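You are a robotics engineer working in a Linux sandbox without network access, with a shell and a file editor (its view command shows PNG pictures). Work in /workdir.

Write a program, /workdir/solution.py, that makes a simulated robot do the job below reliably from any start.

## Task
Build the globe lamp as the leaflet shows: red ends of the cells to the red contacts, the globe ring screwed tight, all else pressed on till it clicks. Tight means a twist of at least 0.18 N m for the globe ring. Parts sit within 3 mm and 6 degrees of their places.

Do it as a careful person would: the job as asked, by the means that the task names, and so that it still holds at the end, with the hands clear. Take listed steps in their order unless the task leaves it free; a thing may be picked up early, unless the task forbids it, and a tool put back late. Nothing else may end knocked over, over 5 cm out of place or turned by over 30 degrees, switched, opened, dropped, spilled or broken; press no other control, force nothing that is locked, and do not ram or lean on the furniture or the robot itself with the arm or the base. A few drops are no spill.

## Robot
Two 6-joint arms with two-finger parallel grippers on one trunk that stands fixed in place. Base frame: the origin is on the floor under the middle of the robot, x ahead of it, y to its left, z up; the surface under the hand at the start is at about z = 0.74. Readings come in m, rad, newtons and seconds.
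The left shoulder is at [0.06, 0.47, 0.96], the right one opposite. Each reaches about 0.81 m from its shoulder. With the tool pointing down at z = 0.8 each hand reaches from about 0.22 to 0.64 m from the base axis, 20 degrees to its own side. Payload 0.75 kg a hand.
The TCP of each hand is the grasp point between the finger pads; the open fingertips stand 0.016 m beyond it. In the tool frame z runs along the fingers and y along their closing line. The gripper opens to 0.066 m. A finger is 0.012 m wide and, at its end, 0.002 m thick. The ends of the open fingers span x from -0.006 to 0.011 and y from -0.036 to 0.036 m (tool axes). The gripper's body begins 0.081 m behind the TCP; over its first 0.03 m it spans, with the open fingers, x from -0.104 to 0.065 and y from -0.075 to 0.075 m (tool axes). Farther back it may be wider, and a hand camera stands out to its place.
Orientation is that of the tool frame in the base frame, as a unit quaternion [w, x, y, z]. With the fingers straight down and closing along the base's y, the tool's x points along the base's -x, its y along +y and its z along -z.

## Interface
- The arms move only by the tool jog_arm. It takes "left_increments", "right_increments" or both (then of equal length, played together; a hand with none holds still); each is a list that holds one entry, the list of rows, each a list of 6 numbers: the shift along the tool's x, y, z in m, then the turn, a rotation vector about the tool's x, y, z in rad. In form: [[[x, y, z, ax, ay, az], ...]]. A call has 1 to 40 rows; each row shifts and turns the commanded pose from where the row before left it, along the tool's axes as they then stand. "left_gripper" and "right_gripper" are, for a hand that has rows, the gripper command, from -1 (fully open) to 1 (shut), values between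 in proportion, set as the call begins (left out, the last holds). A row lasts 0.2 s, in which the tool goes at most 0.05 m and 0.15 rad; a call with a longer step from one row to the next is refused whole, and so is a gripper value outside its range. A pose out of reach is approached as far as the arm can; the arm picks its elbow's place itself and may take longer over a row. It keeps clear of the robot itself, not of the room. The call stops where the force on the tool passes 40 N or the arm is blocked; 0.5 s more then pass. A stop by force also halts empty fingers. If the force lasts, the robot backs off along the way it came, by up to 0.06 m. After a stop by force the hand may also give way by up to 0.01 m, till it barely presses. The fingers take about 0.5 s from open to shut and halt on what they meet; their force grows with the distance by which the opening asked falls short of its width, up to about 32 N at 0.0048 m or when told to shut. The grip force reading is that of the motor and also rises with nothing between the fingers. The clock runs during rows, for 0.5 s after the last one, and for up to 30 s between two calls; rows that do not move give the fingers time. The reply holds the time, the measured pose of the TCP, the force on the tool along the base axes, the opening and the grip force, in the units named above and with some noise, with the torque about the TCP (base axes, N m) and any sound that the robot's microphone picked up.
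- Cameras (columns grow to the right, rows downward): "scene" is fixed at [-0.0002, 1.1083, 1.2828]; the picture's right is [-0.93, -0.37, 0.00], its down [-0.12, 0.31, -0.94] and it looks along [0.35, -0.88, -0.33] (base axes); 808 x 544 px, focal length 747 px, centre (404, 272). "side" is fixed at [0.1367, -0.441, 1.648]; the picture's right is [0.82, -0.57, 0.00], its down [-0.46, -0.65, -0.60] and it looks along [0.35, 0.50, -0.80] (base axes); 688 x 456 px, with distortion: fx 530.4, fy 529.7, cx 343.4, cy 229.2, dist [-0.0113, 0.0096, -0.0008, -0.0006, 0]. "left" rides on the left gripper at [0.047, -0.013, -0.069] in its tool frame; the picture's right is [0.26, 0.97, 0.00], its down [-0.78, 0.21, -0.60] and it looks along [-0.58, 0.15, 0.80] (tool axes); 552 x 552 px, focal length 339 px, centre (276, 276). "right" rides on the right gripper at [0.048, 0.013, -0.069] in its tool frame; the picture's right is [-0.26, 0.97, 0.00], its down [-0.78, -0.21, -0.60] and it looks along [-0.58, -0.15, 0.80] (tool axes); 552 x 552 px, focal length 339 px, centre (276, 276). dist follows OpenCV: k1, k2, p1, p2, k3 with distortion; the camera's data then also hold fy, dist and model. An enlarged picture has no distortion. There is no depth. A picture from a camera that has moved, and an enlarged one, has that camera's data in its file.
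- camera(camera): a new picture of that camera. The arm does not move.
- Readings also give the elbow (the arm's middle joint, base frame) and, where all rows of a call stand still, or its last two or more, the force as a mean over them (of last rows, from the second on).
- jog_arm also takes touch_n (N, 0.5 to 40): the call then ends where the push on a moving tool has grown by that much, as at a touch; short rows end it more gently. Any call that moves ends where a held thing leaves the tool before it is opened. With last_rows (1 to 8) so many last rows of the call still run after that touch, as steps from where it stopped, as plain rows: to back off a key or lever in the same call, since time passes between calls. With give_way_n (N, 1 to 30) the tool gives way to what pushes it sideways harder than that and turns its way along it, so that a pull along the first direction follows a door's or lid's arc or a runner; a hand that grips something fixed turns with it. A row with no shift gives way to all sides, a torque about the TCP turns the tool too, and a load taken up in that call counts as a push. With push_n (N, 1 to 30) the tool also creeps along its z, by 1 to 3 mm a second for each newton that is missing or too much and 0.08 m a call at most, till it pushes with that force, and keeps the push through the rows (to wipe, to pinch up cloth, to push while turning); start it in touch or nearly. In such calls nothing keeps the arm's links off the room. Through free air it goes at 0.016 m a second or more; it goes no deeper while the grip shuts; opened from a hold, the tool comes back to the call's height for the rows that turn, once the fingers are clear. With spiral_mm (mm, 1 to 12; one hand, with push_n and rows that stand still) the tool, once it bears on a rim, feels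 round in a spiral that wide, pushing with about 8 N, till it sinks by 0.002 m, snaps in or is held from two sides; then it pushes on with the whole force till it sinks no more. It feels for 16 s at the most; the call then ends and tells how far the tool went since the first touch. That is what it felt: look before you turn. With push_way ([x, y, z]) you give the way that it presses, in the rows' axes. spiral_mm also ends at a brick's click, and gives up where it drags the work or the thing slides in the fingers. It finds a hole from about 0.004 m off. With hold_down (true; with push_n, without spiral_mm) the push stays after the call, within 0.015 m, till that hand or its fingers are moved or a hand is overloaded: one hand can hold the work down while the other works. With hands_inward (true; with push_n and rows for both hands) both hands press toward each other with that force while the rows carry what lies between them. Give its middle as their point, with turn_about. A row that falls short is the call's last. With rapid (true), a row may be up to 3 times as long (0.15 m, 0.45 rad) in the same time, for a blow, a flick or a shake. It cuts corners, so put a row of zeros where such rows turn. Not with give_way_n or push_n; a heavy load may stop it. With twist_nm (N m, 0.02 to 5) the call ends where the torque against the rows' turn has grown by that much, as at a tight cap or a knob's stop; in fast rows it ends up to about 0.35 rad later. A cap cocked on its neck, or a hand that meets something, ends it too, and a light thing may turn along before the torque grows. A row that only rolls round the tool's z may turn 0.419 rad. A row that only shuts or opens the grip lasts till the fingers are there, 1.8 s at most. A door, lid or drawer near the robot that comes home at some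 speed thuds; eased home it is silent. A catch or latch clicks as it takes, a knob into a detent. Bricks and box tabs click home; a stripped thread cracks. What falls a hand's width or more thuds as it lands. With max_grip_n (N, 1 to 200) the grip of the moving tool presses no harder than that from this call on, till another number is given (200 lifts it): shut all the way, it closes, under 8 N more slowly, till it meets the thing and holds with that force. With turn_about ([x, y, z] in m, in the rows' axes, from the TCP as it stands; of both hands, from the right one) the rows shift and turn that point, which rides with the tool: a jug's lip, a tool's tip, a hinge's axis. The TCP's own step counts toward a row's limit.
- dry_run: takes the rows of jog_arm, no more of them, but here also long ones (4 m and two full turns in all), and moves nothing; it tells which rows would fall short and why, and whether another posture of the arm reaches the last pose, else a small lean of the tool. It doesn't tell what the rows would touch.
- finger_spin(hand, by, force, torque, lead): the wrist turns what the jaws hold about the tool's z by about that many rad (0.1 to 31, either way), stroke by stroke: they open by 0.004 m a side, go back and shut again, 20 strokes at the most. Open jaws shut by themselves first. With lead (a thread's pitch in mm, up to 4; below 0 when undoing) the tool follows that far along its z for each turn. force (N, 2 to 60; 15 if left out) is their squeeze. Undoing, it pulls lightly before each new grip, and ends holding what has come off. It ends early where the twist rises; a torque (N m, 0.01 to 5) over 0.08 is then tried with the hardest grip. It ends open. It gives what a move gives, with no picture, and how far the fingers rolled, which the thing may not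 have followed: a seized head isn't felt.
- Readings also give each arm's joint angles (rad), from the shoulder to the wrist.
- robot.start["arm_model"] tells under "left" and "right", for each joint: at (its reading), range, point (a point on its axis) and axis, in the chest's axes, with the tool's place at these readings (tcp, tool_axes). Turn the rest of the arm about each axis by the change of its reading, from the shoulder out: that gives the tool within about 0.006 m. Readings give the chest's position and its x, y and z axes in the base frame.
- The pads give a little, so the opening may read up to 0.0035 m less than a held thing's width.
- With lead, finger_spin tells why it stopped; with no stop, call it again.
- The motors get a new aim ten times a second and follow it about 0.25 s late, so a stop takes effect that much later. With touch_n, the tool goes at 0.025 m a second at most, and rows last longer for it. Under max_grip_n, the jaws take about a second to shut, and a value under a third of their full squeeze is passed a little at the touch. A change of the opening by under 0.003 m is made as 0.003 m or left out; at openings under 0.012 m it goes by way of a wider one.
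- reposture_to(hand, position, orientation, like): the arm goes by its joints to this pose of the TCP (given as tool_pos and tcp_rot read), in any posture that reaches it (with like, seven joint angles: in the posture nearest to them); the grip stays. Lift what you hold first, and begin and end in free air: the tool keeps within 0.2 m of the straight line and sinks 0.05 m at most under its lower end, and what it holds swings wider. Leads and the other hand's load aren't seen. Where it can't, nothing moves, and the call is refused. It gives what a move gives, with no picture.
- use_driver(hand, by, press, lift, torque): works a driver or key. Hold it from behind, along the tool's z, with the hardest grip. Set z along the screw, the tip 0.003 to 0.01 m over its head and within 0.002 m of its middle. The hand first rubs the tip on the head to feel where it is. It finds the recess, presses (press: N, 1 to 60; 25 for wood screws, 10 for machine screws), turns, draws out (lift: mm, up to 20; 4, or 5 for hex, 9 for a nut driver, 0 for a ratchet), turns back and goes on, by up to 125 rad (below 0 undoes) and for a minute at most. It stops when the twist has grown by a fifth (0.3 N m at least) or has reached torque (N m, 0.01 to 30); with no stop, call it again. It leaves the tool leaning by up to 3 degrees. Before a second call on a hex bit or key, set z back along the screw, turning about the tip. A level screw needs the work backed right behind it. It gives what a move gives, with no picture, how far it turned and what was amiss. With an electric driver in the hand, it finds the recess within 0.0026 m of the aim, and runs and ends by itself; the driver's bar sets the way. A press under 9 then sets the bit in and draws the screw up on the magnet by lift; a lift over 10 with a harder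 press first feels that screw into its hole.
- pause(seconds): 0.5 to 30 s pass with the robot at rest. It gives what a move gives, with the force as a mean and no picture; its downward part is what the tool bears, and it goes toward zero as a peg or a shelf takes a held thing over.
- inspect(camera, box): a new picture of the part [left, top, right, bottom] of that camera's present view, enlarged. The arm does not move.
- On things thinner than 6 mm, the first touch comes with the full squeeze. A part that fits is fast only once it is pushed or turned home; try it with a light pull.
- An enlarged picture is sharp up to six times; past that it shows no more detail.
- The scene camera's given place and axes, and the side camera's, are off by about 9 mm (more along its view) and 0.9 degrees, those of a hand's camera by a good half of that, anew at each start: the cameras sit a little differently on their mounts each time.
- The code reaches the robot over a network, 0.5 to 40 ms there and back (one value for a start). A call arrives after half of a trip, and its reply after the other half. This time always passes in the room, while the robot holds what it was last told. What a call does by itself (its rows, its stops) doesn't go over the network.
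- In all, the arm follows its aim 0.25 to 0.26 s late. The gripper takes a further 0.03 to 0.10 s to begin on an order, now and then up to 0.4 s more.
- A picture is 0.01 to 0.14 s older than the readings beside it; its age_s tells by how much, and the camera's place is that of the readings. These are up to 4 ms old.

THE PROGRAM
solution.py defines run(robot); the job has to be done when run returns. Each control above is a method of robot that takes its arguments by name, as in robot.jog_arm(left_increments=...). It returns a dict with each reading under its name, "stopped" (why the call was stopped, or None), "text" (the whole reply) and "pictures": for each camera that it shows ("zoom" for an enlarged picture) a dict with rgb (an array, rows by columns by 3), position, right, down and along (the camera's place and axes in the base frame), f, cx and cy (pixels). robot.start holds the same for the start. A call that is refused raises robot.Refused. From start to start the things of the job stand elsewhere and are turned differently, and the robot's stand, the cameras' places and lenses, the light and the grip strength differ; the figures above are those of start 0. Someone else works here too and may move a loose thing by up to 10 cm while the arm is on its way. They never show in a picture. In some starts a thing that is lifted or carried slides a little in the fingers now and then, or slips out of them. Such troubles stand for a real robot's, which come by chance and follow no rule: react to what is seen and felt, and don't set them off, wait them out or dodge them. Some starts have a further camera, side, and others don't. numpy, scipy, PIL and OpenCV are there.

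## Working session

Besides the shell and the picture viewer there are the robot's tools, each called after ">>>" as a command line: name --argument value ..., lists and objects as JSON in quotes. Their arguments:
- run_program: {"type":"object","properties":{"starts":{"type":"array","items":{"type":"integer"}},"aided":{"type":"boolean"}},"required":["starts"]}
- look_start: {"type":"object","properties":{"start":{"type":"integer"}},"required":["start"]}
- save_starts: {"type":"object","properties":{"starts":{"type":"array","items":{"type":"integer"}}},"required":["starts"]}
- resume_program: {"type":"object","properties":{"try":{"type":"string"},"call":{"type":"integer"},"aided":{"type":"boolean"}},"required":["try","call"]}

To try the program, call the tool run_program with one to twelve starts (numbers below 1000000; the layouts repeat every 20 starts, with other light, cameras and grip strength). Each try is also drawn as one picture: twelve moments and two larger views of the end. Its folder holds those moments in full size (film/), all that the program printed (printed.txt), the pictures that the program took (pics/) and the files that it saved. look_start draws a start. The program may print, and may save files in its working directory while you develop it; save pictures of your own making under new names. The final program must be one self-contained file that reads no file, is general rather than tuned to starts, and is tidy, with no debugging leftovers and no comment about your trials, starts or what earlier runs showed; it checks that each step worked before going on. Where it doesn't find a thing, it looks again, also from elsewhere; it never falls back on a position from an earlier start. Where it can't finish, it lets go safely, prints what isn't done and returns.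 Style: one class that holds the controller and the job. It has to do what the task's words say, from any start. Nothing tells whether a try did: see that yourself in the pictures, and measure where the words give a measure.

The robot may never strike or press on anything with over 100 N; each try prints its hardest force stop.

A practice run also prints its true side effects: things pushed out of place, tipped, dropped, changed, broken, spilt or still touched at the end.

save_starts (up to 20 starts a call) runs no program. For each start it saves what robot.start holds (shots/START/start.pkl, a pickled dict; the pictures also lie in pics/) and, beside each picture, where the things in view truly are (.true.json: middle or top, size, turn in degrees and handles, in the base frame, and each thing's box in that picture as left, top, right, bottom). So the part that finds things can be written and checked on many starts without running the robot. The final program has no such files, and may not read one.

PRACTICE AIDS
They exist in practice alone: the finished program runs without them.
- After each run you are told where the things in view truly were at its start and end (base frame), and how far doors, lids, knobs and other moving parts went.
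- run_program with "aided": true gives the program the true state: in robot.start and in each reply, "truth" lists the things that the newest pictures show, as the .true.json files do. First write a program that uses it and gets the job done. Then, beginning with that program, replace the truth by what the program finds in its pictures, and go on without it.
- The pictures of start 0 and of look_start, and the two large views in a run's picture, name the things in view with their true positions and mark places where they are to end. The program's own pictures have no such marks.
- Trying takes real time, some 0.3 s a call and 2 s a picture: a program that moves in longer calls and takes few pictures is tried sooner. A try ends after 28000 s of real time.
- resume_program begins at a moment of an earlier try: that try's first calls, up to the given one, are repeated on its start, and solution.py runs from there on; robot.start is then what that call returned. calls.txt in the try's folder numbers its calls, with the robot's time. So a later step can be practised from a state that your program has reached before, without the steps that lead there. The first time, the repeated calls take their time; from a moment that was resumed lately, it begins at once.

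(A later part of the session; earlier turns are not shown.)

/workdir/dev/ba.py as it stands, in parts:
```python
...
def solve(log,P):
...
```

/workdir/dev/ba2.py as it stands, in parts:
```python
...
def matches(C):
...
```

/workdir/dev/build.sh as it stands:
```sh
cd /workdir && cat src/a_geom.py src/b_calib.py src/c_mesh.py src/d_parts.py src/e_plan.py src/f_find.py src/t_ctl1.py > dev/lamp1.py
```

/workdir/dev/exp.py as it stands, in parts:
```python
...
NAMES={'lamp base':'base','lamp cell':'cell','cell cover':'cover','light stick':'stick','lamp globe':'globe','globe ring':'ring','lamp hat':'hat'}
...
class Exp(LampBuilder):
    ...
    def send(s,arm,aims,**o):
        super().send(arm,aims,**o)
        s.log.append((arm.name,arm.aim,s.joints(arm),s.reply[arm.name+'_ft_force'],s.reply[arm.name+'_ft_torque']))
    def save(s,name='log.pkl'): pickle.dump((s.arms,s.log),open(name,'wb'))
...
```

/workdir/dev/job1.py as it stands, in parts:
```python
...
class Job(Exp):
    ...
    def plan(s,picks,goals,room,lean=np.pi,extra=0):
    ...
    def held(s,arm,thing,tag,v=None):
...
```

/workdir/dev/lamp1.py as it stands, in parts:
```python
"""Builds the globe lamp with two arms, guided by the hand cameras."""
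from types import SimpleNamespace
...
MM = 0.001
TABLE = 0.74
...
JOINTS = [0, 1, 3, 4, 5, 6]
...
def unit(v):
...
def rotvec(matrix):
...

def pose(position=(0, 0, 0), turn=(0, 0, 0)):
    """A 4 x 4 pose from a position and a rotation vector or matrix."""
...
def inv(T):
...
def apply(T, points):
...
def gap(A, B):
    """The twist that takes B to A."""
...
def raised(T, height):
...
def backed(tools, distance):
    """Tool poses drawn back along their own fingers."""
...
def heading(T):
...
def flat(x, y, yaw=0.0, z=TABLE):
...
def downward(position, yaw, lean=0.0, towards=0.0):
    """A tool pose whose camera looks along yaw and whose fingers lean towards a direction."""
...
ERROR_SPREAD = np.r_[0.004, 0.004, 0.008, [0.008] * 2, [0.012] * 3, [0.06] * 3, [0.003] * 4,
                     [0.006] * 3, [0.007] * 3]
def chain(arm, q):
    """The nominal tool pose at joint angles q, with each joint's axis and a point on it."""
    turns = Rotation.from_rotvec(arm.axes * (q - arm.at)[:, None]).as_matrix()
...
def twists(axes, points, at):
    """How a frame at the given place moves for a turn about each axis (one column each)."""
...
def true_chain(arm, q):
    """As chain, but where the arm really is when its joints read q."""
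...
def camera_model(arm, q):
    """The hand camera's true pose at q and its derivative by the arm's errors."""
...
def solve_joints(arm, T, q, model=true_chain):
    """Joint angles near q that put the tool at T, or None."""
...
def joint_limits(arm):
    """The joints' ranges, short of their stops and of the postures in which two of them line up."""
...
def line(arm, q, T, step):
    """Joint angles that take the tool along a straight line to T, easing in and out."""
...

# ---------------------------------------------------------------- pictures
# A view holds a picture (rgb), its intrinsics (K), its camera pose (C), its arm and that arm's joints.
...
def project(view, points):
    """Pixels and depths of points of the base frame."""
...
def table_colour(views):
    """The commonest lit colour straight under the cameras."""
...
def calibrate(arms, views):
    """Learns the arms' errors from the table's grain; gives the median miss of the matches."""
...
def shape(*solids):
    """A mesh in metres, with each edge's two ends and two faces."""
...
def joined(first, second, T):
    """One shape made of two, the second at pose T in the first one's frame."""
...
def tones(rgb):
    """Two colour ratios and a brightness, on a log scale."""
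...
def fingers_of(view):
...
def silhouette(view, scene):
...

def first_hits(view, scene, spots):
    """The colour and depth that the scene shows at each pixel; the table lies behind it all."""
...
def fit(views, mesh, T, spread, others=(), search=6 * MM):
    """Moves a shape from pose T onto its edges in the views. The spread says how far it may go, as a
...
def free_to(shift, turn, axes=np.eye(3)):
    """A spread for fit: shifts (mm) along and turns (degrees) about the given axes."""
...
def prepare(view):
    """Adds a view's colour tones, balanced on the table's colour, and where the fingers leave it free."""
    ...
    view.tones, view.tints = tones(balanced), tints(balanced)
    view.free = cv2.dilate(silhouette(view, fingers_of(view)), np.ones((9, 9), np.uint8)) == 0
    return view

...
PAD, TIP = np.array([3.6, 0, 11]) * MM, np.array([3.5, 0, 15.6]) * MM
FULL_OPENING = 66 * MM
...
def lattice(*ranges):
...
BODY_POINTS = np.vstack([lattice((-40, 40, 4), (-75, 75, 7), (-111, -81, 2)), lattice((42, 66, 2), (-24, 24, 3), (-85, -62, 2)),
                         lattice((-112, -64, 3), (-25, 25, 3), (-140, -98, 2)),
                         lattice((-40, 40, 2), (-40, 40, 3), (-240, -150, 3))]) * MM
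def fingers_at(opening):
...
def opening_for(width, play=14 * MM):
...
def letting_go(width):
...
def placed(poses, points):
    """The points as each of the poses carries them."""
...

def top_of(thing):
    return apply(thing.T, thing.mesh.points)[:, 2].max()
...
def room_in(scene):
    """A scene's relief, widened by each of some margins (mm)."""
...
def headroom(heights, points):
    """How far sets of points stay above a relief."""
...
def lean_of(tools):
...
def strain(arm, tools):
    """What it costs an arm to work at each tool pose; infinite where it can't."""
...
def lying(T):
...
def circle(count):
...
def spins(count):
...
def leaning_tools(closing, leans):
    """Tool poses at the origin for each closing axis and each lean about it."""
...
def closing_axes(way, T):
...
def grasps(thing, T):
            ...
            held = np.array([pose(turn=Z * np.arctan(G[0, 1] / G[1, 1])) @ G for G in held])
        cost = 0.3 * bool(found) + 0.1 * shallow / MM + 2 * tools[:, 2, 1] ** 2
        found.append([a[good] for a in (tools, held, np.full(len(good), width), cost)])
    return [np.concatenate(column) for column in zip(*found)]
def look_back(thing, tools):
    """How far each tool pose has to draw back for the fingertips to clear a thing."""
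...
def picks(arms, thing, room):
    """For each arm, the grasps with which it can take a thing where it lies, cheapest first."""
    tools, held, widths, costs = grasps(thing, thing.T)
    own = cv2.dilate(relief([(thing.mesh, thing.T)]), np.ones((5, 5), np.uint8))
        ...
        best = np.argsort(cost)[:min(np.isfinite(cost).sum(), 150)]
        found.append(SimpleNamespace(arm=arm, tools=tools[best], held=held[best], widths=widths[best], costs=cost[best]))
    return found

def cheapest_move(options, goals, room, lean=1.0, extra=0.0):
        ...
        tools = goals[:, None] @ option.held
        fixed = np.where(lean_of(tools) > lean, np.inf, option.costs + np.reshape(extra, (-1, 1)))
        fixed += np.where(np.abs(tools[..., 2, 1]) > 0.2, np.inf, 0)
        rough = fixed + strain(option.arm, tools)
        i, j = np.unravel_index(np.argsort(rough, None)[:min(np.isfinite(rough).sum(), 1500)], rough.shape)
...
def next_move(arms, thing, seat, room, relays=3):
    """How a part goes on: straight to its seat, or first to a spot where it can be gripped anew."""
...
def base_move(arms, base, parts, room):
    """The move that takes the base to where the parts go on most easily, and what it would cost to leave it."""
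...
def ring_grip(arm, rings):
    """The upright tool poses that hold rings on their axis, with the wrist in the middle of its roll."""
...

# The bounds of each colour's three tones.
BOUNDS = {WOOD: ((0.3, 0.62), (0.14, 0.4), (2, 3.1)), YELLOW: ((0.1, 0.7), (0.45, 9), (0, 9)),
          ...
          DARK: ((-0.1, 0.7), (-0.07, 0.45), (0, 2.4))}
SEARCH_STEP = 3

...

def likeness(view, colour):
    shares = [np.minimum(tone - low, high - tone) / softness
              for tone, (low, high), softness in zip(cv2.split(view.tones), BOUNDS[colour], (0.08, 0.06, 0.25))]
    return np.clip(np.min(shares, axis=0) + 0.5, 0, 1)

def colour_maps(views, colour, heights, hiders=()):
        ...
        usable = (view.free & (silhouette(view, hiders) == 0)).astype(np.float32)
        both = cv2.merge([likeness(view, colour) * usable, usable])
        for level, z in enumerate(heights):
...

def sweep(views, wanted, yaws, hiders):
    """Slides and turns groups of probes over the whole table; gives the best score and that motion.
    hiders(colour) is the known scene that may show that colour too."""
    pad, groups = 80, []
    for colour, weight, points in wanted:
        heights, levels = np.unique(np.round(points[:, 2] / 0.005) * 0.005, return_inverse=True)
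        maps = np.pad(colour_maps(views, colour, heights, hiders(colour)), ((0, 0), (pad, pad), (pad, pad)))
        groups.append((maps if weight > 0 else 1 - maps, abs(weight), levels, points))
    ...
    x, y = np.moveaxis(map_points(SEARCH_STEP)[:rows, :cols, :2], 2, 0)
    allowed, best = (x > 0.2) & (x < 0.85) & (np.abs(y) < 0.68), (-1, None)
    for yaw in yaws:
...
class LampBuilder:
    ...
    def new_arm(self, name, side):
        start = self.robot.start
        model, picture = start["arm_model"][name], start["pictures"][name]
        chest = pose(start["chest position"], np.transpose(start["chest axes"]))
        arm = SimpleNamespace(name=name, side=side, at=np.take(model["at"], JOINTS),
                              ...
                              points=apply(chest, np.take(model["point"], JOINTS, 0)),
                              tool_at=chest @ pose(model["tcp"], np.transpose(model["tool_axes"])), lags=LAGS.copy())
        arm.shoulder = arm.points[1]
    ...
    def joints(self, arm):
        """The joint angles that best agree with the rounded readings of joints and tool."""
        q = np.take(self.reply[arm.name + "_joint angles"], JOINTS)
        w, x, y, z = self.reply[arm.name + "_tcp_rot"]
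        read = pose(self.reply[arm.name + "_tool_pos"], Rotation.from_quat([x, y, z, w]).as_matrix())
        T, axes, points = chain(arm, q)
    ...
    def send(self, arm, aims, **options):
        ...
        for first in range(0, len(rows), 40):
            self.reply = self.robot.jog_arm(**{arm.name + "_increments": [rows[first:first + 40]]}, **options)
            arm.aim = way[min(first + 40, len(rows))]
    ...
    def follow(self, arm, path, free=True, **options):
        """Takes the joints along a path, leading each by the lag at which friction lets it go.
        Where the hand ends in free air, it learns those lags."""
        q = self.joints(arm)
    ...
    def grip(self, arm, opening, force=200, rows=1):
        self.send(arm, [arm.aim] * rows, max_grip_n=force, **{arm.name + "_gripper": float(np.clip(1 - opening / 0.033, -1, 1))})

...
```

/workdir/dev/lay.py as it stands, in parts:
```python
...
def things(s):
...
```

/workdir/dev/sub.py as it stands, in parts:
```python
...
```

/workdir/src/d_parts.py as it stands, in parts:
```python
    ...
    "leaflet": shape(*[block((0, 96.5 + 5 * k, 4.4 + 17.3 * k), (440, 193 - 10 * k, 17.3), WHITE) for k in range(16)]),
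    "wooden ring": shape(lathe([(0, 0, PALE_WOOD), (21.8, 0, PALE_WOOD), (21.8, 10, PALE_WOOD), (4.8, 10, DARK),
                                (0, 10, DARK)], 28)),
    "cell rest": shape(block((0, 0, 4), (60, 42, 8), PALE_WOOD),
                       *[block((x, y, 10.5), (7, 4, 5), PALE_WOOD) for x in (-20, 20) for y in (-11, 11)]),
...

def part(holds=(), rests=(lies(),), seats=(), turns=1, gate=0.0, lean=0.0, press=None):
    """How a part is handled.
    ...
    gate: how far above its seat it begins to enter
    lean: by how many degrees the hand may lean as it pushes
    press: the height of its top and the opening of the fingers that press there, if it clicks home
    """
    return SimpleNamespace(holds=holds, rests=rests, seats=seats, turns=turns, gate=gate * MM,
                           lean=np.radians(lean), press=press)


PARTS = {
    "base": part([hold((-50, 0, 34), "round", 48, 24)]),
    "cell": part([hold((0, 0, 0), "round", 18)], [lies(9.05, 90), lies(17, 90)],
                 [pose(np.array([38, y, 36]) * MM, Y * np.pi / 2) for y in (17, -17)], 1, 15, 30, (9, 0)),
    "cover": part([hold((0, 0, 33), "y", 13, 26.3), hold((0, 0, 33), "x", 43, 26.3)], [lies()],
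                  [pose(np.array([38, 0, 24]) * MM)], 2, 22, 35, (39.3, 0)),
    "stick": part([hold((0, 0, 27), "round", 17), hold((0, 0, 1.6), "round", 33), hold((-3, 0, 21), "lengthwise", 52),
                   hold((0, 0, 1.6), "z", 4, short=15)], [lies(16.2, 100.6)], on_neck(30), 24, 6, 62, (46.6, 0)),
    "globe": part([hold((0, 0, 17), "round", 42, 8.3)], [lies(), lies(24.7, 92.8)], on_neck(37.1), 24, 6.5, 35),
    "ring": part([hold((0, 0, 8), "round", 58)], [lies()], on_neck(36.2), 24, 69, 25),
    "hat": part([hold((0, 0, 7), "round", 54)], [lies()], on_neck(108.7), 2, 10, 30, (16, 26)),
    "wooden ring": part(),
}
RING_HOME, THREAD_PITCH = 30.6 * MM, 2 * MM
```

```bash
cd /workdir/dev && python3 - <<'EOF'
from sub import sub
sub('src/d_parts.py',
('gate=0.0, lean=0.0, press=None):','gate=0.0, proud=0.0, lean=0.0, press=None):'),
('''    lean: by how many degrees the hand may lean as it pushes
    press: the height of its top and the opening of the fingers that press there, if it clicks home
''','''    proud: how far above its seat it may rest once it has entered
    lean: by how many degrees the hand may lean as it pushes
    press: where the fingertips can press on it, if it clicks home
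'''),
('gate=gate * MM,\n','gate=gate * MM, proud=proud * MM,\n'))
s=open('/workdir/src/d_parts.py').read()
s=s[:s.index('PARTS = {')]+'''PARTS = {
    "base": part([hold((-50, 0, 34), "round", 48, 24)]),
    "cell": part([hold((0, 0, 0), "round", 18)], [lies(9.05, 90), lies(17, 90)],
                 [pose(np.array([38, y, 36]) * MM, Y * np.pi / 2) for y in (17, -17)],
                 gate=15, proud=9, lean=30, press=hold((-9, 0, 0), "z", 0)),
    "cover": part([hold((0, 0, 33), "y", 13, 26.3), hold((0, 0, 33), "x", 43, 26.3)], [lies()],
                  [pose(np.array([38, 0, 24]) * MM)], 2, gate=22, proud=5, lean=35, press=hold((0, 0, 39.3), "x", 0)),
    "stick": part([hold((0, 0, 27), "round", 17), hold((0, 0, 1.6), "round", 33), hold((-3, 0, 21), "lengthwise", 52),
                   hold((0, 0, 1.6), "z", 4, short=15)], [lies(16.2, 100.6)], on_neck(30), 24,
                  gate=6, proud=3, lean=62, press=hold((0, 0, 46.6), "round", 0)),
    "globe": part([hold((0, 0, 17), "round", 42, 8.3)], [lies(), lies(24.7, 92.8)], on_neck(37.1), 24,
                  gate=6.5, proud=2.5, lean=35),
    "ring": part([hold((0, 0, 8), "round", 58)], [lies()], on_neck(36.2), 24, gate=69, proud=7, lean=25),
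    "hat": part([hold((0, 0, 7), "round", 54)], [lies()], on_neck(108.7), 2,
                gate=10, proud=5, lean=30, press=hold((0, 0, 16), "y", 26)),
    "wooden ring": part(),
}
RING_HOME, THREAD_PITCH = 30.6 * MM, 2 * MM
'''
open('/workdir/src/d_parts.py','w').write(s)

sub('src/c_mesh.py',('''    view.free = cv2.dilate(silhouette(view, fingers_of(view)), np.ones((9, 9), np.uint8)) == 0
''','''    view.free = clear_of(view, fingers_of(view))
'''),('def first_hits(','''def clear_of(view, scene):
    return cv2.dilate(silhouette(view, scene), np.ones((9, 9), np.uint8)) == 0


def first_hits('''))

sub('src/e_plan.py',
('''        cost = 0.3 * bool(found) + 0.1 * shallow / MM + 2 * tools[:, 2, 1] ** 2
''','''        lever = tools[:, :3, 1] @ np.cross(T[:3, :3] @ (middle_of(thing.mesh) - point), Z)
        cost = 0.3 * bool(found) + 0.1 * shallow / MM + 2 * tools[:, 2, 1] ** 2 + (lever / 0.035) ** 2
'''),
('def top_of(thing):','''def middle_of(mesh):
    return (mesh.points.min(0) + mesh.points.max(0)) / 2


def top_of(thing):'''),
('''    """For each arm, the grasps with which it can take a thing where it lies, cheapest first."""
''','''    """For each arm, the grasps with which it can take a thing where it lies, or the one that holds it now."""
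    for arm in arms:
        if arm.load is thing:
            return [SimpleNamespace(arm=arm, tools=thing.T @ arm.held[None], held=arm.held[None],
                                    widths=np.array([arm.width]), costs=np.zeros(1), slack=0.15)]
'''),
('''held=held[best], widths=widths[best], costs=cost[best]))''','''held=held[best], widths=widths[best],
                                     costs=cost[best], slack=0.0))'''),
('''        fixed = np.where(lean_of(tools) > lean, np.inf, option.costs + np.reshape(extra, (-1, 1)))
        fixed += np.where(np.abs(tools[..., 2, 1]) > 0.2, np.inf, 0)
''','''        askew = np.maximum(lean_of(tools) - lean, np.abs(tools[..., 2, 1]) - 0.2) > option.slack
        fixed = np.where(askew, np.inf, option.costs + np.reshape(extra, (-1, 1)))
'''))

s=open('/workdir/src/f_find.py').read()
a=s.index("# The bounds of"); b=s.index('SEARCH_STEP = 3')
s=s[:a]+'''# The bounds of each colour's three tones, in the palette's order.
BOUNDS = np.float32([((0.3, 0.62), (0.14, 0.4), (2, 3.1)), ((0.1, 0.7), (0.45, 9), (0, 9)),
                     ((-0.1, 0.34), (-0.07, 0.19), (0, 2.68)), ((-0.1, 0.3), (-0.07, 0.24), (2.68, 9)),
                     ((-9, 0.1), (-9, -0.07), (0, 9)), ((0.7, 9), (-9, 0.45), (0, 9)), ((-9, 0.05), (0.12, 9), (0, 9)),
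                     ((0.3, 0.6), (0.18, 0.42), (2.7, 9)), ((-0.1, 0.3), (-0.07, 0.45), (0, 9)),
                     ((-0.1, 0.7), (-0.07, 0.45), (0, 2.4))])
'''+s[b:]+'''

def agreement(views, mesh, T, others):
    """The share of a shape's visible surface at which the pictures show its colours."""
    shares = []
    for view in views:
        pixels = np.clip(project(view, apply(T, mesh.points))[0], 0, np.array(view.rgb.shape[1::-1]) - 1)
        spots = lattice(*zip(pixels.min(0), pixels.max(0), (24, 24))).astype(int)
        colours, depth = first_hits(view, [(mesh, T)], spots)
        seen = (depth < first_hits(view, others, spots)[1]) & view.free[spots[:, 1], spots[:, 0]]
        shares += list(likeness(view.tones[spots[:, 1], spots[:, 0]], colours)[seen])
    return np.sum(shares) / (len(shares) + 3)


def loop_turned(views, T):
    """The hat's pose, turned so that its loop lies where the pictures show no yellow."""
    turns = T @ spins(180)[np.r_[-45:45]]
    angle, darkness = np.linspace(0.4, np.pi - 0.4, 21), np.zeros(len(turns))
    wire = placed(turns, np.c_[9.2 * np.cos(angle), 0 * angle, 17.7 + 12.4 * np.sin(angle)] * MM)
    for view in views:
        blurred = cv2.GaussianBlur(view.tones[..., 1], (0, 0), max(view.K[0, 0] * MM / project(view, T[:3, 3])[1], 0.5))
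        darkness -= cv2.remap(blurred, project(view, wire)[0].astype(np.float32), None, cv2.INTER_LINEAR).sum(1)
    return turns[darkness.argmax()]


def match(views, thing, spread, others, search=6):
    """Fits a thing to the views; gives its pose and how well its edges and colours agree with them."""
    T, share = fit(views, thing.mesh, thing.T, spread, others, search * MM)
    return T, np.sqrt(share * agreement(views, thing.mesh, T, others))


def nearest_views(views, point, count=5):
    """The views that show a point from nearest, clear of the fingers and the picture's edge."""
    def nearness(view):
        pixel, depth = project(view, point)
        inside = (pixel > 20).all() and (pixel < np.array(view.rgb.shape[1::-1]) - 20).all()
        return (inside and view.free[int(pixel[1]), int(pixel[0])]) / depth
    return sorted((view for view in views if nearness(view) > 0), key=nearness)[-count:]


def locate(views, thing, rests, others):
    """Looks for a thing all over the table; gives its likeliest pose and how well that matches."""
    small, found = [halved(view) for view in views], []
    for rest in rests:
        score, motion = sweep(small, probes(thing.mesh, rest), circle(72 if thing.kind == "base" else 36), others)
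        guess = SimpleNamespace(mesh=thing.mesh, T=motion @ rest)
        near = nearest_views(views, apply(guess.T, middle_of(thing.mesh)))
        guess.T, quality = match(near, guess, free_to([8, 8, 0.5], [1, 1, 10]), others)
        found.append((score * quality, guess.T, quality))
        if lying(rest):
            propped, quality = match(near, guess, free_to(4, [8, 8, 5]), others, 4)
            found.append((score * (quality - 0.04), propped, quality))
    return max(found, key=lambda entry: entry[0])[1:]
'''
open('/workdir/src/f_find.py','w').write(s)
sub('src/f_find.py',('''def likeness(view, colour):
    shares = [np.minimum(tone - low, high - tone) / softness
              for tone, (low, high), softness in zip(cv2.split(view.tones), BOUNDS[colour], (0.08, 0.06, 0.25))]
''','''def likeness(seen, colour):
    shares = [np.minimum(seen[..., k] - BOUNDS[colour, k, 0], BOUNDS[colour, k, 1] - seen[..., k]) / softness
              for k, softness in enumerate((0.08, 0.06, 0.25))]
'''),('likeness(view, colour) * usable','likeness(view.tones, colour) * usable'),
('''def sweep(views, wanted, yaws, hiders):
    """Slides and turns groups of probes over the whole table; gives the best score and that motion.
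    hiders(colour) is the known scene that may show that colour too."""
''','''def sweep(views, wanted, yaws, known):
    """Slides and turns groups of probes over the whole table; gives the best score and that motion.
    Colours that the known scene may show don't count."""
'''),
('''        maps = np.pad(colour_maps(views, colour, heights, hiders(colour)), ''','''        hiders = [(mesh, T) for mesh, T in known if colour in mesh.colours or mesh is SHAPES["leaflet"]]
        maps = np.pad(colour_maps(views, colour, heights, hiders), '''),
('(x > 0.2) & (x < 0.85) & (np.abs(y) < 0.68)','(x > 0.2) & (np.hypot((x - 0.3) / 0.58, y / 0.62) < 1)'))
EOF
cat > /workdir/src/g_job.py <<'EOF'


# ---------------------------------------------------------------- the controller and the job

# Where the left hand looks over the table (the right one mirrors it): x, y, z, then yaw, lean and its way in degrees.
SURVEY = [(0.27, 0.50, 1.00, 0, 0, 0), (0.40, 0.42, 0.95, 70, 15, -90), (0.46, 0.42, 0.91, -100, 20, 60),
          (0.50, 0.32, 0.98, -10, 5, 180), (0.28, 0.30, 0.90, 20, 18, 160), (0.45, 0.22, 0.89, -140, 25, -20),
          (0.27, 0.15, 1.02, 0, 8, 150), (0.46, 0.12, 0.97, 0, 8, -60), (0.36, 0.08, 0.89, 60, 22, -110),
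          (0.29, 0.00, 0.95, -50, 0, 0), (0.49, 0.02, 0.90, -110, 33, -45), (0.36, 0.03, 0.90, -10, 15, 10)]
LAGS = np.array([(-3, -26, -8, -4, -3, -3), (1.5, 10, 4, 0, 2, 3)]) * 0.001
STIFFNESS = np.array([43, 200, 300, 10.4, 37, 10.4])
LEAST_MOVE = np.array([0.6, 1.5, 1.5, 1.5, 1.5, 4]) * 0.001
ORIGIN = np.zeros(3)
GOOD_MATCH = 0.45
FIRM_PUSH, LIGHT_PUSH, STEADYING_PUSH = 33, 7, 18
TIGHT_READING = 0.38


class Trouble(Exception):
    """A step went wrong, and has to be tried anew."""


def new_thing(kind, T=None):
    return SimpleNamespace(kind=kind, mesh=SHAPES[kind], T=T, lost=T is None)


def survey_poses(arm):
    return [downward((x, y * arm.side, z), *np.radians([yaw * arm.side, lean, towards * arm.side]))
            for x, y, z, yaw, lean, towards in SURVEY]


class LampBuilder:
    def __init__(self, robot):
        self.robot, self.reply = robot, robot.start
        self.arms = [self.new_arm("left", 1), self.new_arm("right", -1)]
        self.things = [new_thing(kind) for kind in ("base", "cover", "globe", "hat", "cell", "cell", "ring", "stick")]
        self.base, self.base_spot = self.things[0], None
        self.clicked = False

    # ------------------------------------------------------------ readings

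    def new_arm(self, name, side):
        start = self.robot.start
        model = start["arm_model"][name]
        chest = pose(start["chest position"], np.transpose(start["chest axes"]))
        arm = SimpleNamespace(name=name, side=side, at=np.take(model["at"], JOINTS),
                              range=np.take(model["range"], JOINTS, 0), errors=np.zeros(len(ERROR_SPREAD)),
                              axes=unit(np.take(model["axis"], JOINTS, 0)) @ chest[:3, :3].T,
                              points=apply(chest, np.take(model["point"], JOINTS, 0)),
                              tool_at=chest @ pose(model["tcp"], np.transpose(model["tool_axes"])),
                              lags=LAGS.copy(), load=None)
        arm.shoulder, arm.aim = arm.points[1], arm.at.copy()
        arm.hand_length = np.linalg.norm(arm.tool_at[:3, 3] - arm.points[4])
        arm.mount = inv(arm.tool_at) @ self.read_camera(start["pictures"][name])
        return arm

    @staticmethod
    def read_camera(picture):
        return pose(picture["position"], np.transpose([picture[k] for k in ("right", "down", "along")]))

    def reading(self, arm, name):
        return np.array(self.reply[f"{arm.name}_{name}"])

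    def joints(self, arm):
        """The joint angles that best agree with the rounded readings of joints and tool."""
        q = self.reading(arm, "joint angles")[JOINTS]
        read = pose(self.reading(arm, "tool_pos"), Rotation.from_quat(np.roll(self.reading(arm, "tcp_rot"), -1)).as_matrix())
        T, axes, points = chain(arm, q)
        weight = np.repeat([4.0, 0.5], 3)
        J = twists(axes, points, T[:3, 3]) * weight[:, None]
        return q + np.linalg.solve(J.T @ J + np.eye(6), J.T @ (gap(read, T) * weight))

    def tool(self, arm):
        return true_chain(arm, self.joints(arm))[0]

    def twist(self, arm):
        """The torque against a turn about the tool's z."""
        return -self.reading(arm, "ft_torque") @ chain(arm, self.joints(arm))[0][:3, 2]

    # ------------------------------------------------------------ moving

    def send(self, arm, aims, **options):
        """Sends motor aims as rows of tool increments; tells whether they all ran."""
        way = [arm.aim]
        for aim in aims:
            step = gap(chain(arm, aim)[0], chain(arm, way[-1])[0])
            count = int(max(np.linalg.norm(step[:3]) / 0.046, np.linalg.norm(step[3:]) / 0.14)) + 1
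            way += list(np.linspace(way[-1], aim, count + 1)[1:])
        poses = [chain(arm, q)[0] for q in way]
        steps = [inv(a) @ b for a, b in zip(poses, poses[1:])]
        rows = [np.r_[step[:3, 3], rotvec(step)].tolist() for step in steps]
        for first in range(0, len(rows), 40):
            self.reply = self.robot.jog_arm(**{arm.name + "_increments": [rows[first:first + 40]]}, **options)
            self.clicked |= "snap" in str(self.reply.get("heard"))
            arm.aim = self.joints(arm) if self.reply["stopped"] else way[min(first + 40, len(rows))]
            if arm.load and self.reading(arm, "opening") < arm.width - 6 * MM:
                self.lose(arm.load, "slipped out of the fingers")
            if self.reply["stopped"]:
                return False
        return True

    def follow(self, arm, path, free=True):
        """Takes the joints along a path, leading each by the lag at which friction lets it go.
        Where the hand ends in free air, it learns those lags."""
        q = self.joints(arm)
        lag, aims, way, turned = arm.aim - q, [], np.zeros(6), q
        for point in path:
            moving = np.abs(point - q) > LEAST_MOVE
            turned = np.where(moving & (np.sign(point - q) != way), q, turned)
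            way = np.where(moving, np.sign(point - q), way)
            edge = np.where(way > 0, arm.lags[1], arm.lags[0])
            if aims:
                lag = np.where(moving, edge, lag)
            else:
                lag = np.where(moving & ((edge - lag) * way > 0), edge, lag)
                aims.append(q + lag - moving * way * LEAST_MOVE)
            q = np.where(moving, point, q)
            aims.append(q + lag)
        if not self.send(arm, aims) and free:
            raise Trouble(self.reply["stopped"])
        after = self.joints(arm)
        for j in np.flatnonzero(way * free):
            side = int(way[j] > 0)
            surprise = arm.aim[j] - after[j] - arm.lags[side, j]
            stuck = (after - turned)[j] / (q - turned)[j] < 0.3
            common = surprise - np.clip(surprise, -0.004, 0.004)
            arm.lags[:, j] += 0.8 * common * (not stuck)
            arm.lags[side, j] += 0.8 * surprise if stuck else 0.35 * (surprise - common)
        middle, half = arm.lags.mean(0), np.diff(LAGS, axis=0)[0] / 2
        arm.lags = middle + np.outer((-1, 1), np.clip(np.diff(arm.lags, axis=0)[0] / 2, 0.4 * half, 1.5 * half + 0.003))

    def glide(self, arm, T, step, free=True):
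        self.follow(arm, line(arm, self.joints(arm), T, step), free)

    def settle(self, arm, T, point, within, tries):
        """Nudges the joints till a point of the tool is within so many mm of where T puts it."""
        within = np.array([within, within, 1.5, 18, 18, 18]) * 0.001
        for _ in range(tries):
            q = self.joints(arm)
            now, axes, points = true_chain(arm, q)
            miss = gap(T @ pose(point), now @ pose(point)) / within
            if np.abs(miss).max() < 1:
                return
            if np.abs(miss * within)[:3].max() > 0.015:
                raise Trouble("the hand didn't get to its place")
            J = twists(axes, points, apply(now, point)) / within[:, None]
            used, step = np.zeros(6, bool), np.zeros(6)
            while np.abs(miss - J @ step).max() > 0.45 and not used.all():
                gain = (J.T @ (miss - J @ step)) ** 2 / (J ** 2).sum(0) * (1, 0.5, 0.7, 1, 1, 1)
                used[np.where(used, -1, gain).argmax()] = True
                step[used] = np.linalg.lstsq(J[:, used], miss, rcond=None)[0]
            self.follow(arm, [np.clip(q + step, *joint_limits(arm))])

    def clearance(self, arm, tools):
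        """How far the hand and its load would stay above everything at each tool pose."""
        points = [fingers_at(self.reading(arm, "opening")), BODY_POINTS]
        if arm.load:
            points.append(apply(inv(arm.held), arm.load.mesh.points))
        return headroom(self.room(arm.load)[10], placed(tools, np.vstack(points)))

    def cross(self, arm, T):
        """Goes up, over everything, and down to T."""
        path, now = [self.joints(arm)], self.tool(arm)
        way = np.array([true_chain(arm, q)[0] for q in path + line(arm, path[0], T, 0.015)])
        top = (way[:, 2, 3] - self.clearance(arm, way)).max() + 0.018
        for stop in (raised(now, max(top - now[2, 3], 0)), raised(T, max(top - T[2, 3], 0)), T):
            if np.abs(gap(stop, true_chain(arm, path[-1])[0])).max() > 0.002:
                path += line(arm, path[-1], stop, 0.028 if arm.load else 0.04)
        self.follow(arm, path[1:] or path)

    def park(self, arm):
        T = survey_poses(arm)[0]
        if np.abs(gap(T, self.tool(arm))[:3]).max() > 0.03:
            self.cross(arm, T)

    def travel(self, arm, T):
        for other in self.arms:
            if other is not arm:
                self.park(other)
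        self.cross(arm, T)

    def grip(self, arm, opening):
        self.send(arm, [arm.aim], **{arm.name + "_gripper": float(np.clip(1 - 2 * opening / FULL_OPENING, -1, 1))})

    def bear(self, arm, force, point=ORIGIN, floor=0.0):
        """Bears down with a point of the tool, step by step, up to a force, a click or a floor."""
        for _ in range(10):
            now, axes, points = true_chain(arm, self.joints(arm))
            missing = force - self.reading(arm, "ft_force")[2]
            if self.clicked or missing < 1.5 or apply(now, point)[2] < floor:
                return
            lead = -twists(axes, points, apply(now, point))[2] * min(1.2 * missing, 7) / STIFFNESS
            if not self.send(arm, np.linspace(arm.aim, arm.aim + lead, 4)[1:]):
                return

    def relax(self, arm):
        self.send(arm, np.linspace(arm.aim, self.joints(arm) + arm.lags.mean(0), 4)[1:])

    # ------------------------------------------------------------ seeing

    def scene(self, *without):
        return [(thing.mesh, thing.T) for thing in self.things if not thing.lost and not any(thing is w for w in without)]

    def room(self, without=None):
        return room_in(self.scene(without, *[arm.load for arm in self.arms]))

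    def lose(self, thing, reason):
        thing.lost = True
        for arm in self.arms:
            if arm.load is thing:
                arm.load, arm.lags = None, arm.bare_lags
        raise Trouble(f"the {thing.kind} {reason}")

    def look(self, arm):
        picture = self.robot.camera(camera=arm.name)["pictures"][arm.name]
        q, f = solve_joints(arm, self.read_camera(picture) @ inv(arm.mount), self.joints(arm), chain), picture["f"]
        return SimpleNamespace(rgb=np.array(picture["rgb"]), arm=arm, q=q, C=camera_model(arm, q)[0],
                               K=np.array([[f, 0, picture["cx"] - 0.5], [0, f, picture["cy"] - 0.5], [0, 0, 1]]),
                               opening=self.reading(arm, "opening"))

    def see(self, arm):
        """A new view. It also tells how the hand's load now sits in the fingers."""
        view, thing = prepare(self.look(arm)), arm.load
        if thing:
            tool = true_chain(arm, view.q)[0]
            thing.T = tool @ inv(arm.held)
            (T, quality), (slid, better) = (
                match([view], thing, free_to([shift, 0.3, shift], [1, turn, 1], tool[:3, :3]), self.scene(thing), search)
                for shift, turn, search in ((2, 4, 2), (8, 15, 8)))
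            if max(quality, better) < GOOD_MATCH / 2:
                self.lose(thing, "is not in the fingers")
            thing.T = slid if better > quality + 0.05 else T
            arm.held = inv(thing.T) @ tool
            view.free &= clear_of(view, [(thing.mesh, thing.T)])
        return view

    def refit(self, thing, views, search=6):
        """Makes sure that a resting thing is where it is thought to be, and notes its exact pose."""
        tilt = 1.0 if lying(thing.T) else 0.1
        T, quality = match(views, thing, free_to([search, search, 0.4], [tilt, tilt, search]), self.scene(thing), search)
        if quality < GOOD_MATCH:
            self.lose(thing, "is not where it was")
        thing.T = loop_turned(views, T) if thing.kind == "hat" else T

    def spot(self, thing, views):
        """Looks for a thing all over the views."""
        rests = list(PARTS[thing.kind].rests)
        if thing.T is not None and thing is not self.base:
            rests.append(raised(rests[0], 24 * MM))
        T, quality = locate(views, thing, rests, self.scene(thing))
        if quality > GOOD_MATCH:
            thing.T = loop_turned(nearest_views(views, T[:3, 3]), T) if thing.kind == "hat" else T
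            thing.lost = False
            if thing.kind == "cell" and abs(T[2, 3] - rests[1][2, 3]) < 3 * MM:
                self.things.append(new_thing("cell rest", flat(*T[:2, 3], np.arctan2(T[1, 2], T[0, 2]))))

    def find(self, thing):
        """Looks for a lost thing from ever more places, beginning near where it last was."""
        last = (0.45, 0, TABLE) if thing.T is None else thing.T[:3, 3]
        places = [(arm, T) for arm in self.arms for T in survey_poses(arm)]
        places.sort(key=lambda place: np.linalg.norm((apply(place[1], (-0.06, 0, 0.2)) - last)[:2]))
        views = []
        for first, end in ((0, 3), (3, 8), (8, len(places))):
            for arm, T in sorted(places[first:end], key=lambda place: place[0].side):
                self.travel(arm, raised(T, max(0.04 - self.clearance(arm, T), 0.04)))
                views.append(self.see(arm))
            self.spot(thing, views)
            if not thing.lost:
                return
        raise Trouble(f"the {thing.kind} is nowhere to be seen")

    def survey(self):
        """Looks over the table with both hands, learns the arms' errors, and finds what lies there."""
        views = []
        for arm in self.arms:
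            for T in survey_poses(arm):
                self.travel(arm, T)
                views.append(self.look(arm))
            arm.table_colour = table_colour(views[-len(SURVEY):])
        if not calibrate(self.arms, views) < 0.8 * MM:
            raise Trouble("the pictures of the table don't agree")
        views = [prepare(view) for view in views]
        score, motion = sweep([halved(view) for view in views], leaflet_probes(), np.radians(np.arange(-150, -30, 2)), [])
        if score > GOOD_MATCH:
            self.things.append(new_thing("leaflet", motion @ lies()))
        stand = new_thing("wooden ring")
        for thing in self.things + [stand]:
            if thing.lost:
                self.spot(thing, views)
        if not stand.lost:
            self.things.append(stand)
        return True

    # ------------------------------------------------------------ handling

    def pick(self, thing, move):
        """Takes a thing up, unless a close look shows that the grip has to be planned anew."""
        arm, planned, back = move.arm, thing.T, look_back(thing, move.tool)
        self.grip(arm, FULL_OPENING)
        self.travel(arm, backed(move.tool, back))
        self.refit(thing, [self.see(arm)])
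        if (np.abs(gap(thing.T, planned)) > np.repeat([0.008, 0.15], 3)).any():
            return
        self.glide(arm, backed(thing.T @ inv(planned) @ move.tool, back - 0.012), 0.012)
        self.refit(thing, [self.see(arm)], 2)
        tool = thing.T @ inv(planned) @ move.tool
        self.grip(arm, opening_for(move.width))
        self.glide(arm, tool, 0.009)
        self.settle(arm, tool, PAD, 1, 4)
        self.grip(arm, 0)
        if not -5 * MM < self.reading(arm, "opening") - move.width < 3 * MM:
            self.grip(arm, opening_for(move.width))
            self.glide(arm, backed(tool, back), 0.012)
            self.lose(thing, "was missed")
        off = inv(self.tool(arm)) @ tool
        arm.held = move.held @ inv(pose(off[:3, 3] * (1, 0, 1), rotvec(off) * Y))
        arm.load, arm.width, arm.bare_lags = thing, move.width, arm.lags.copy()
        self.glide(arm, raised(self.tool(arm), 0.03), 0.01)
        self.see(arm)

    def release(self, arm):
        """Lets the load go where it is, and draws the hand clear of it."""
        thing, arm.load = arm.load, None
        self.relax(arm)
        self.grip(arm, letting_go(arm.width))
        self.glide(arm, backed(self.tool(arm), look_back(thing, self.tool(arm))), 0.01)
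        self.grip(arm, FULL_OPENING)

    def set_down(self, thing, move):
        arm = move.arm
        self.travel(arm, raised(move.goal @ arm.held, 0.02))
        self.see(arm)
        arm.lags = arm.bare_lags
        self.glide(arm, raised(move.goal @ arm.held, -MM), 0.005, free=False)
        thing.T = move.goal
        self.release(arm)
        self.refit(thing, [self.see(arm)])

    def find_seat(self, arm):
        """Looks at the base from over it, and from both sides where the load hides it."""
        over, views = self.tool(arm), [self.see(arm)]
        shown = silhouette(views[0], [(SHAPES["base"], self.base.T)])
        if arm.load.kind == "cover" or (shown * views[0].free).mean() < 0.02:
            for side in (1, -1):
                self.travel(arm, raised(over @ pose(Y * 0.065 * side), 0.03))
                views.append(self.see(arm))
        self.refit(self.base, views)
        return len(views) == 1

    def insert(self, thing, move):
        """Brings the held part to its seat, pushes it home and lets it go."""
        arm, spec, base = move.arm, PARTS[thing.kind], self.base
        seat = inv(base.T) @ move.goal

        def over(height):
            return raised(base.T @ seat @ arm.held, height)

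        hover = top_of(base) + 0.015 - apply(move.goal, thing.mesh.points)[:, 2].min()
        self.travel(arm, over(hover))
        in_sight = self.find_seat(arm)
        self.glide(arm, over(hover), 0.015)
        self.glide(arm, over(spec.gate + 2.5 * MM), 0.007)
        view = self.see(arm)
        if in_sight:
            self.refit(base, [view], 2)
        middle = inv(arm.held)[:3, 3]
        self.settle(arm, over(spec.gate + MM), middle, 0.5, 8)
        self.clicked = False
        self.glide(arm, over(0), 0.003, free=False)
        self.bear(arm, FIRM_PUSH if spec.press else LIGHT_PUSH, middle, move.goal[2, 3] - 4 * MM)
        thing.T = base.T @ seat
        if not self.clicked:
            self.relax(arm)
            self.see(arm)
            miss = gap(thing.T, base.T @ seat)
            if miss[2] > spec.proud or np.hypot(*miss[:2]) > 4 * MM:
                self.glide(arm, raised(self.tool(arm), spec.gate + 0.01 - miss[2]), 0.004, free=False)
                raise Trouble(f"the {thing.kind} doesn't enter its seat")
        self.release(arm)
        if spec.press and not self.clicked:
            self.press(thing)
        self.confirm(arm, thing, seat)

    def press(self, thing):
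        """Presses a part home with the fingertips."""
        point, way, opening, _, _ = PARTS[thing.kind].press
        tools = leaning_tools(closing_axes(way, thing.T), np.radians(np.arange(-24, 25, 8)))
        tools[:, :3, 3] = apply(thing.T, point) - tools[:, :3, :3] @ TIP
        costs = np.array([strain(arm, tools) for arm in self.arms])
        arm, tool = self.arms[costs.min(1).argmin()], tools[costs.min(0).argmin()]
        self.grip(arm, opening)
        self.travel(arm, raised(tool, 0.008))
        self.settle(arm, raised(tool, 0.006), TIP, 1, 4)
        self.glide(arm, tool, 0.003, free=False)
        self.bear(arm, FIRM_PUSH + 3, TIP, apply(tool, TIP)[2] - PARTS[thing.kind].proud - 4 * MM)
        self.relax(arm)
        self.glide(arm, raised(self.tool(arm), 0.04), 0.012)
        self.grip(arm, FULL_OPENING)

    def confirm(self, arm, thing, seat):
        """Checks by eye that a part sits in its seat, and counts it to the base from then on."""
        view = self.see(arm)
        self.refit(self.base, [view], 3)
        thing.T = self.base.T @ seat
        T, quality = match([view], thing, free_to(3, 4), self.scene(thing), 3)
        if quality < GOOD_MATCH or np.linalg.norm(gap(T, thing.T)[:3]) > PARTS[thing.kind].proud + MM:
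            self.lose(thing, "is not in its seat")

    # ------------------------------------------------------------ the job

    def loose(self, kind=None):
        return [thing for thing in self.things if thing.kind in PARTS and PARTS[thing.kind].seats and kind in (None, thing.kind)]

    def place_base(self):
        """Brings the base to where the hands can work on it; tells whether it is there."""
        base = self.base
        if self.base_spot is not None and np.linalg.norm(gap(base.T, self.base_spot)[:3]) < 0.03:
            return True
        move, stay = base_move(self.arms, base, self.loose(), self.room)
        if any(arm.load is base for arm in self.arms):
            self.set_down(base, move)
        elif move.cost < stay - 1:
            self.pick(base, move)
            return False
        self.base_spot = base.T
        return True

    def mount(self, kind, place=0):
        """Takes the next step of bringing a part to its seat; tells whether it is there."""
        holding = [arm.load for arm in self.arms if arm.load and arm.load.kind == kind]
        if not holding and not self.place_base():
            return False
        seat = PARTS[kind].seats[place]
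        thing, move = min(((thing, next_move(self.arms, thing, self.base.T @ seat, self.room(thing)))
                           for thing in holding or self.loose(kind)), key=lambda plan: plan[1].cost)
        if move.cost == np.inf:
            self.lose(thing, "is out of the hands' reach")
        if not holding:
            self.pick(thing, move)
        elif not move.final:
            self.set_down(thing, move)
        else:
            self.insert(thing, move)
            self.things = [other for other in self.things if other is not thing]
            if kind != "ring":
                self.base.mesh = joined(self.base.mesh, thing.mesh, seat)
            return True
        return False

    def see_ring(self, arm, ring):
        """Notes where the base and the ring on its neck now are; gives the ring's height on the base."""
        view, height = self.see(arm), ring.T[2, 3] - self.base.T[2, 3]
        view.free, free = view.free & clear_of(view, [(ring.mesh, ring.T)]), view.free
        self.refit(self.base, [view], 8)
        view.free, ring.T = free, self.base.T @ on_neck(height / MM)[0]
        ring.T, quality = match([view], ring, free_to([0.3, 0.3, 3], 0.5), self.scene(), 2)
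        if quality < GOOD_MATCH:
            raise Trouble("the ring is not seen on the neck")
        return ring.T[2, 3] - self.base.T[2, 3]

    def stroke(self, arm):
        """Turns the gripped ring as far as the wrist goes, steadying the base; tells whether it got tight."""
        self.clicked = False
        self.bear(arm, STEADYING_PUSH)
        q = self.joints(arm)
        angle, roll = WRIST_ROLL + arm.side * q[5], -arm.side * np.eye(6)[5]
        sunk = solve_joints(arm, raised(self.tool(arm), -1.5 * THREAD_PITCH * angle / (2 * np.pi)), q) - q
        if self.send(arm, np.linspace(arm.aim, arm.aim + roll * angle + sunk, 41)[1:], twist_nm=0.24):
            return False
        self.bear(arm, STEADYING_PUSH)
        firm = 0
        for _ in range(14):
            if self.twist(arm) > TIGHT_READING:
                firm += 1
                if firm == 3:
                    return True
            self.send(arm, [arm.aim + roll * (0.003 if firm else 0.015)])
        return False

    def tighten(self):
        """Screws the ring down stroke by stroke; tells whether it is tight and at the end of its thread."""
        ring = new_thing("ring", self.base.T @ on_neck(34)[0])
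        arm = min(self.arms, key=lambda arm: strain(arm, ring_grip(arm, ring.T)))
        wound_back = pose(turn=-Z * WRIST_ROLL)
        self.grip(arm, FULL_OPENING)
        self.travel(arm, raised(ring_grip(arm, ring.T) @ wound_back, 0.095))
        self.see_ring(arm, ring)
        for _ in range(10):
            self.glide(arm, raised(ring_grip(arm, ring.T) @ wound_back, 0.02), 0.03)
            self.see_ring(arm, ring)
            tool = ring_grip(arm, ring.T) @ wound_back
            self.glide(arm, tool, 0.008)
            self.settle(arm, tool, PAD * Z, 0.6, 6)
            self.grip(arm, 0)
            tight = self.stroke(arm)
            self.relax(arm)
            self.grip(arm, FULL_OPENING)
            self.glide(arm, raised(self.tool(arm), 0.022), 0.01)
            if self.see_ring(arm, ring) < RING_HOME + 1.5 * MM and tight:
                self.glide(arm, raised(self.tool(arm), 0.075), 0.015)
                return True
        return False

    def persist(self, step, *arguments):
        """Repeats a step till it is done, looking anew for whatever went astray; tells whether it got done."""
        troubles = 0
        for _ in range(40):
            try:
                for thing in self.things:
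                    if thing.lost:
                        self.find(thing)
                if step(*arguments):
                    return True
            except Trouble as trouble:
                print("Trouble:", trouble)
                troubles += 1
                if troubles == 7:
                    break
        return False

    def build(self):
        steps = {"finding the parts": (self.survey,), "the first cell": (self.mount, "cell", 0),
                 "the second cell": (self.mount, "cell", 1), "the cell cover": (self.mount, "cover"),
                 "the light stick": (self.mount, "stick"), "the globe": (self.mount, "globe"),
                 "the globe ring": (self.mount, "ring"), "tightening the ring": (self.tighten,),
                 "the hat": (self.mount, "hat")}
        for name, step in list(steps.items()):
            if not self.persist(*step):
                break
            del steps[name]
        print("Not done: " + ", ".join(steps) if steps else "The lamp is built.")
        for arm in self.arms:
            self.park(arm)


def run(robot):
    LampBuilder(robot).build()
EOF
python3 - <<'EOF'
from sub import sub
sub('src/g_job.py',('TIGHT_READING = 0.38','TIGHT_READING, WRIST_ROLL = 0.38, 2.65'))
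EOF
echo 'cd /workdir && cat src/a_geom.py src/b_calib.py src/c_mesh.py src/d_parts.py src/e_plan.py src/f_find.py src/g_job.py > dev/lamp1.py' > build.sh; sh build.sh
cat > t14.py <<'EOF'
from exp import *
import sys
N={**NAMES,'wooden ring':'wooden ring','lamp leaflet':'leaflet'}
for S in map(int,sys.argv[1:]):
    d=pickle.load(open(f'cache/views{S}.pkl','rb')); V=[prepare(v) for v in d['views']]; t0=time.time()
    tr=[t for v in V for t in v.truth]+d['truth']; out=[]
    sc,m=sweep([halved(v) for v in V],leaflet_probes(),np.radians(np.arange(-150,-30,2)),[]); scene=[(SHAPES['leaflet'],m@lies())]
    for k in ('base','cover','globe','hat','cell','cell','ring','stick','wooden ring'):
        th=new_thing(k); T,q=locate(V,th,PARTS[k].rests,scene); scene.append((th.mesh,T))
        if k=='hat': T=loop_turned(nearest_views(V,T[:3,3]),T)
        c=apply(T,middle_of(th.mesh)); t=min([t for t in tr if N.get(t['name'])==k],key=lambda t:np.linalg.norm(c-t['centre']))
        yaw=np.degrees(np.arctan2(T[1,2],T[0,2]) if lying(T) else heading(T))
        out.append('%s %.2f d%.0f'%(k[:4],q,np.linalg.norm((c-t['centre'])[:2])*1000)+(' a%.0f'%((yaw-t['yaw']+180)%360-180) if k not in('globe','ring','wooden ring') else '')+(' z%.1f t%.0f'%(T[2,3]*1000-740,np.degrees(np.arccos(T[2,2]))) if lying(T) else ''))
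    print(S,'%.0fs'%(time.time()-t0),' | '.join(out),flush=True)
EOF
export OMP_NUM_THREADS=1; (python3 t14.py 20 21 22 23 24 > o1.txt 2>&1 &  python3 t14.py 25 26 27 28 29 > o2.txt 2>&1; wait); cat o1.txt o2.txt
```

```text
20 21s base 0.94 d5 a0 | cove 0.92 d6 a-180 | glob 1.00 d5 | hat 0.91 d6 a1 | cell 0.88 d4 a0 z17.1 t90 | cell 0.86 d4 a0 z17.2 t90 | ring 0.85 d7 | stic 0.89 d7 a-100 z16.9 t89 | wood 0.60 d6
21 20s base 0.91 d5 a-0 | cove 0.89 d3 a-1 | glob 1.00 d3 | hat 0.91 d5 a-177 | cell 0.80 d3 a0 z17.3 t90 | cell 0.91 d3 a0 z17.3 t90 | ring 0.82 d6 | stic 0.81 d6 a-40 z16.3 t101 | wood 0.62 d5
22 20s base 0.94 d5 a0 | cove 0.92 d6 a0 | glob 0.99 d4 | hat 0.94 d4 a0 | cell 0.96 d5 a0 z17.1 t90 | cell 0.96 d5 a0 z17.3 t90 | ring 0.71 d3 | stic 0.88 d5 a-58 z16.4 t100 | wood 0.72 d4
23 21s base 0.83 d4 a-1 | cove 0.96 d8 a-0 | glob 1.00 d7 | hat 0.93 d6 a177 | cell 0.93 d4 a-0 z16.9 t90 | cell 0.93 d5 a-0 z17.0 t90 | ring 0.59 d4 | stic 0.87 d7 a-55 z16.9 t101 | wood 0.72 d6
24 21s base 0.87 d2 a-0 | cove 0.81 d3 a-180 | glob 0.99 d2 | hat 0.91 d3 a1 | cell 0.86 d4 a-0 z17.1 t90 | cell 0.90 d3 a0 z17.2 t90 | ring 0.82 d2 | stic 0.91 d3 a20 z16.7 t101 | wood 0.68 d3
25 21s base 0.95 d7 a0 | cove 0.82 d6 a-180 | glob 1.00 d5 | hat 0.92 d6 a177 | cell 0.89 d6 a0 z17.3 t90 | cell 0.88 d7 a0 z17.3 t90 | ring 0.83 d6 | stic 0.83 d7 a-56 z16.6 t101 | wood 0.72 d6
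26 19s base 0.87 d8 a-0 | cove 0.94 d9 a-1 | glob 1.00 d11 | hat 0.92 d10 a-4 | cell 0.89 d8 a-0 z17.2 t90 | cell 0.88 d7 a-0 z17.4 t90 | ring 0.82 d9 | stic 0.84 d9 a48 z16.7 t101 | wood 0.71 d8
27 20s base 0.90 d4 a-0 | cove 0.90 d3 a0 | glob 1.00 d3 | hat 0.89 d2 a-177 | cell 0.92 d3 a0 z17.2 t90 | cell 0.87 d4 a0 z17.2 t90 | ring 0.85 d3 | stic 0.85 d3 a-54 z17.0 t100 | wood 0.67 d2
28 20s base 0.94 d4 a0 | cove 0.95 d4 a-1 | glob 1.00 d4 | hat 0.93 d3 a177 | cell 0.84 d4 a-1 z17.0 t90 | cell 0.89 d4 a-1 z17.1 t90 | ring 0.68 d3 | stic 0.85 d3 a-72 z16.4 t100 | wood 0.70 d3
29 22s base 0.91 d6 a0 | cove 0.94 d7 a-180 | glob 0.99 d6 | hat 0.94 d6 a176 | cell 0.95 d6 a-1 z17.3 t90 | cell 0.92 d7 a-1 z17.3 t90 | ring 0.68 d4 | stic 0.87 d6 a-51 z16.6 t101 | wood 0.70 d5
```

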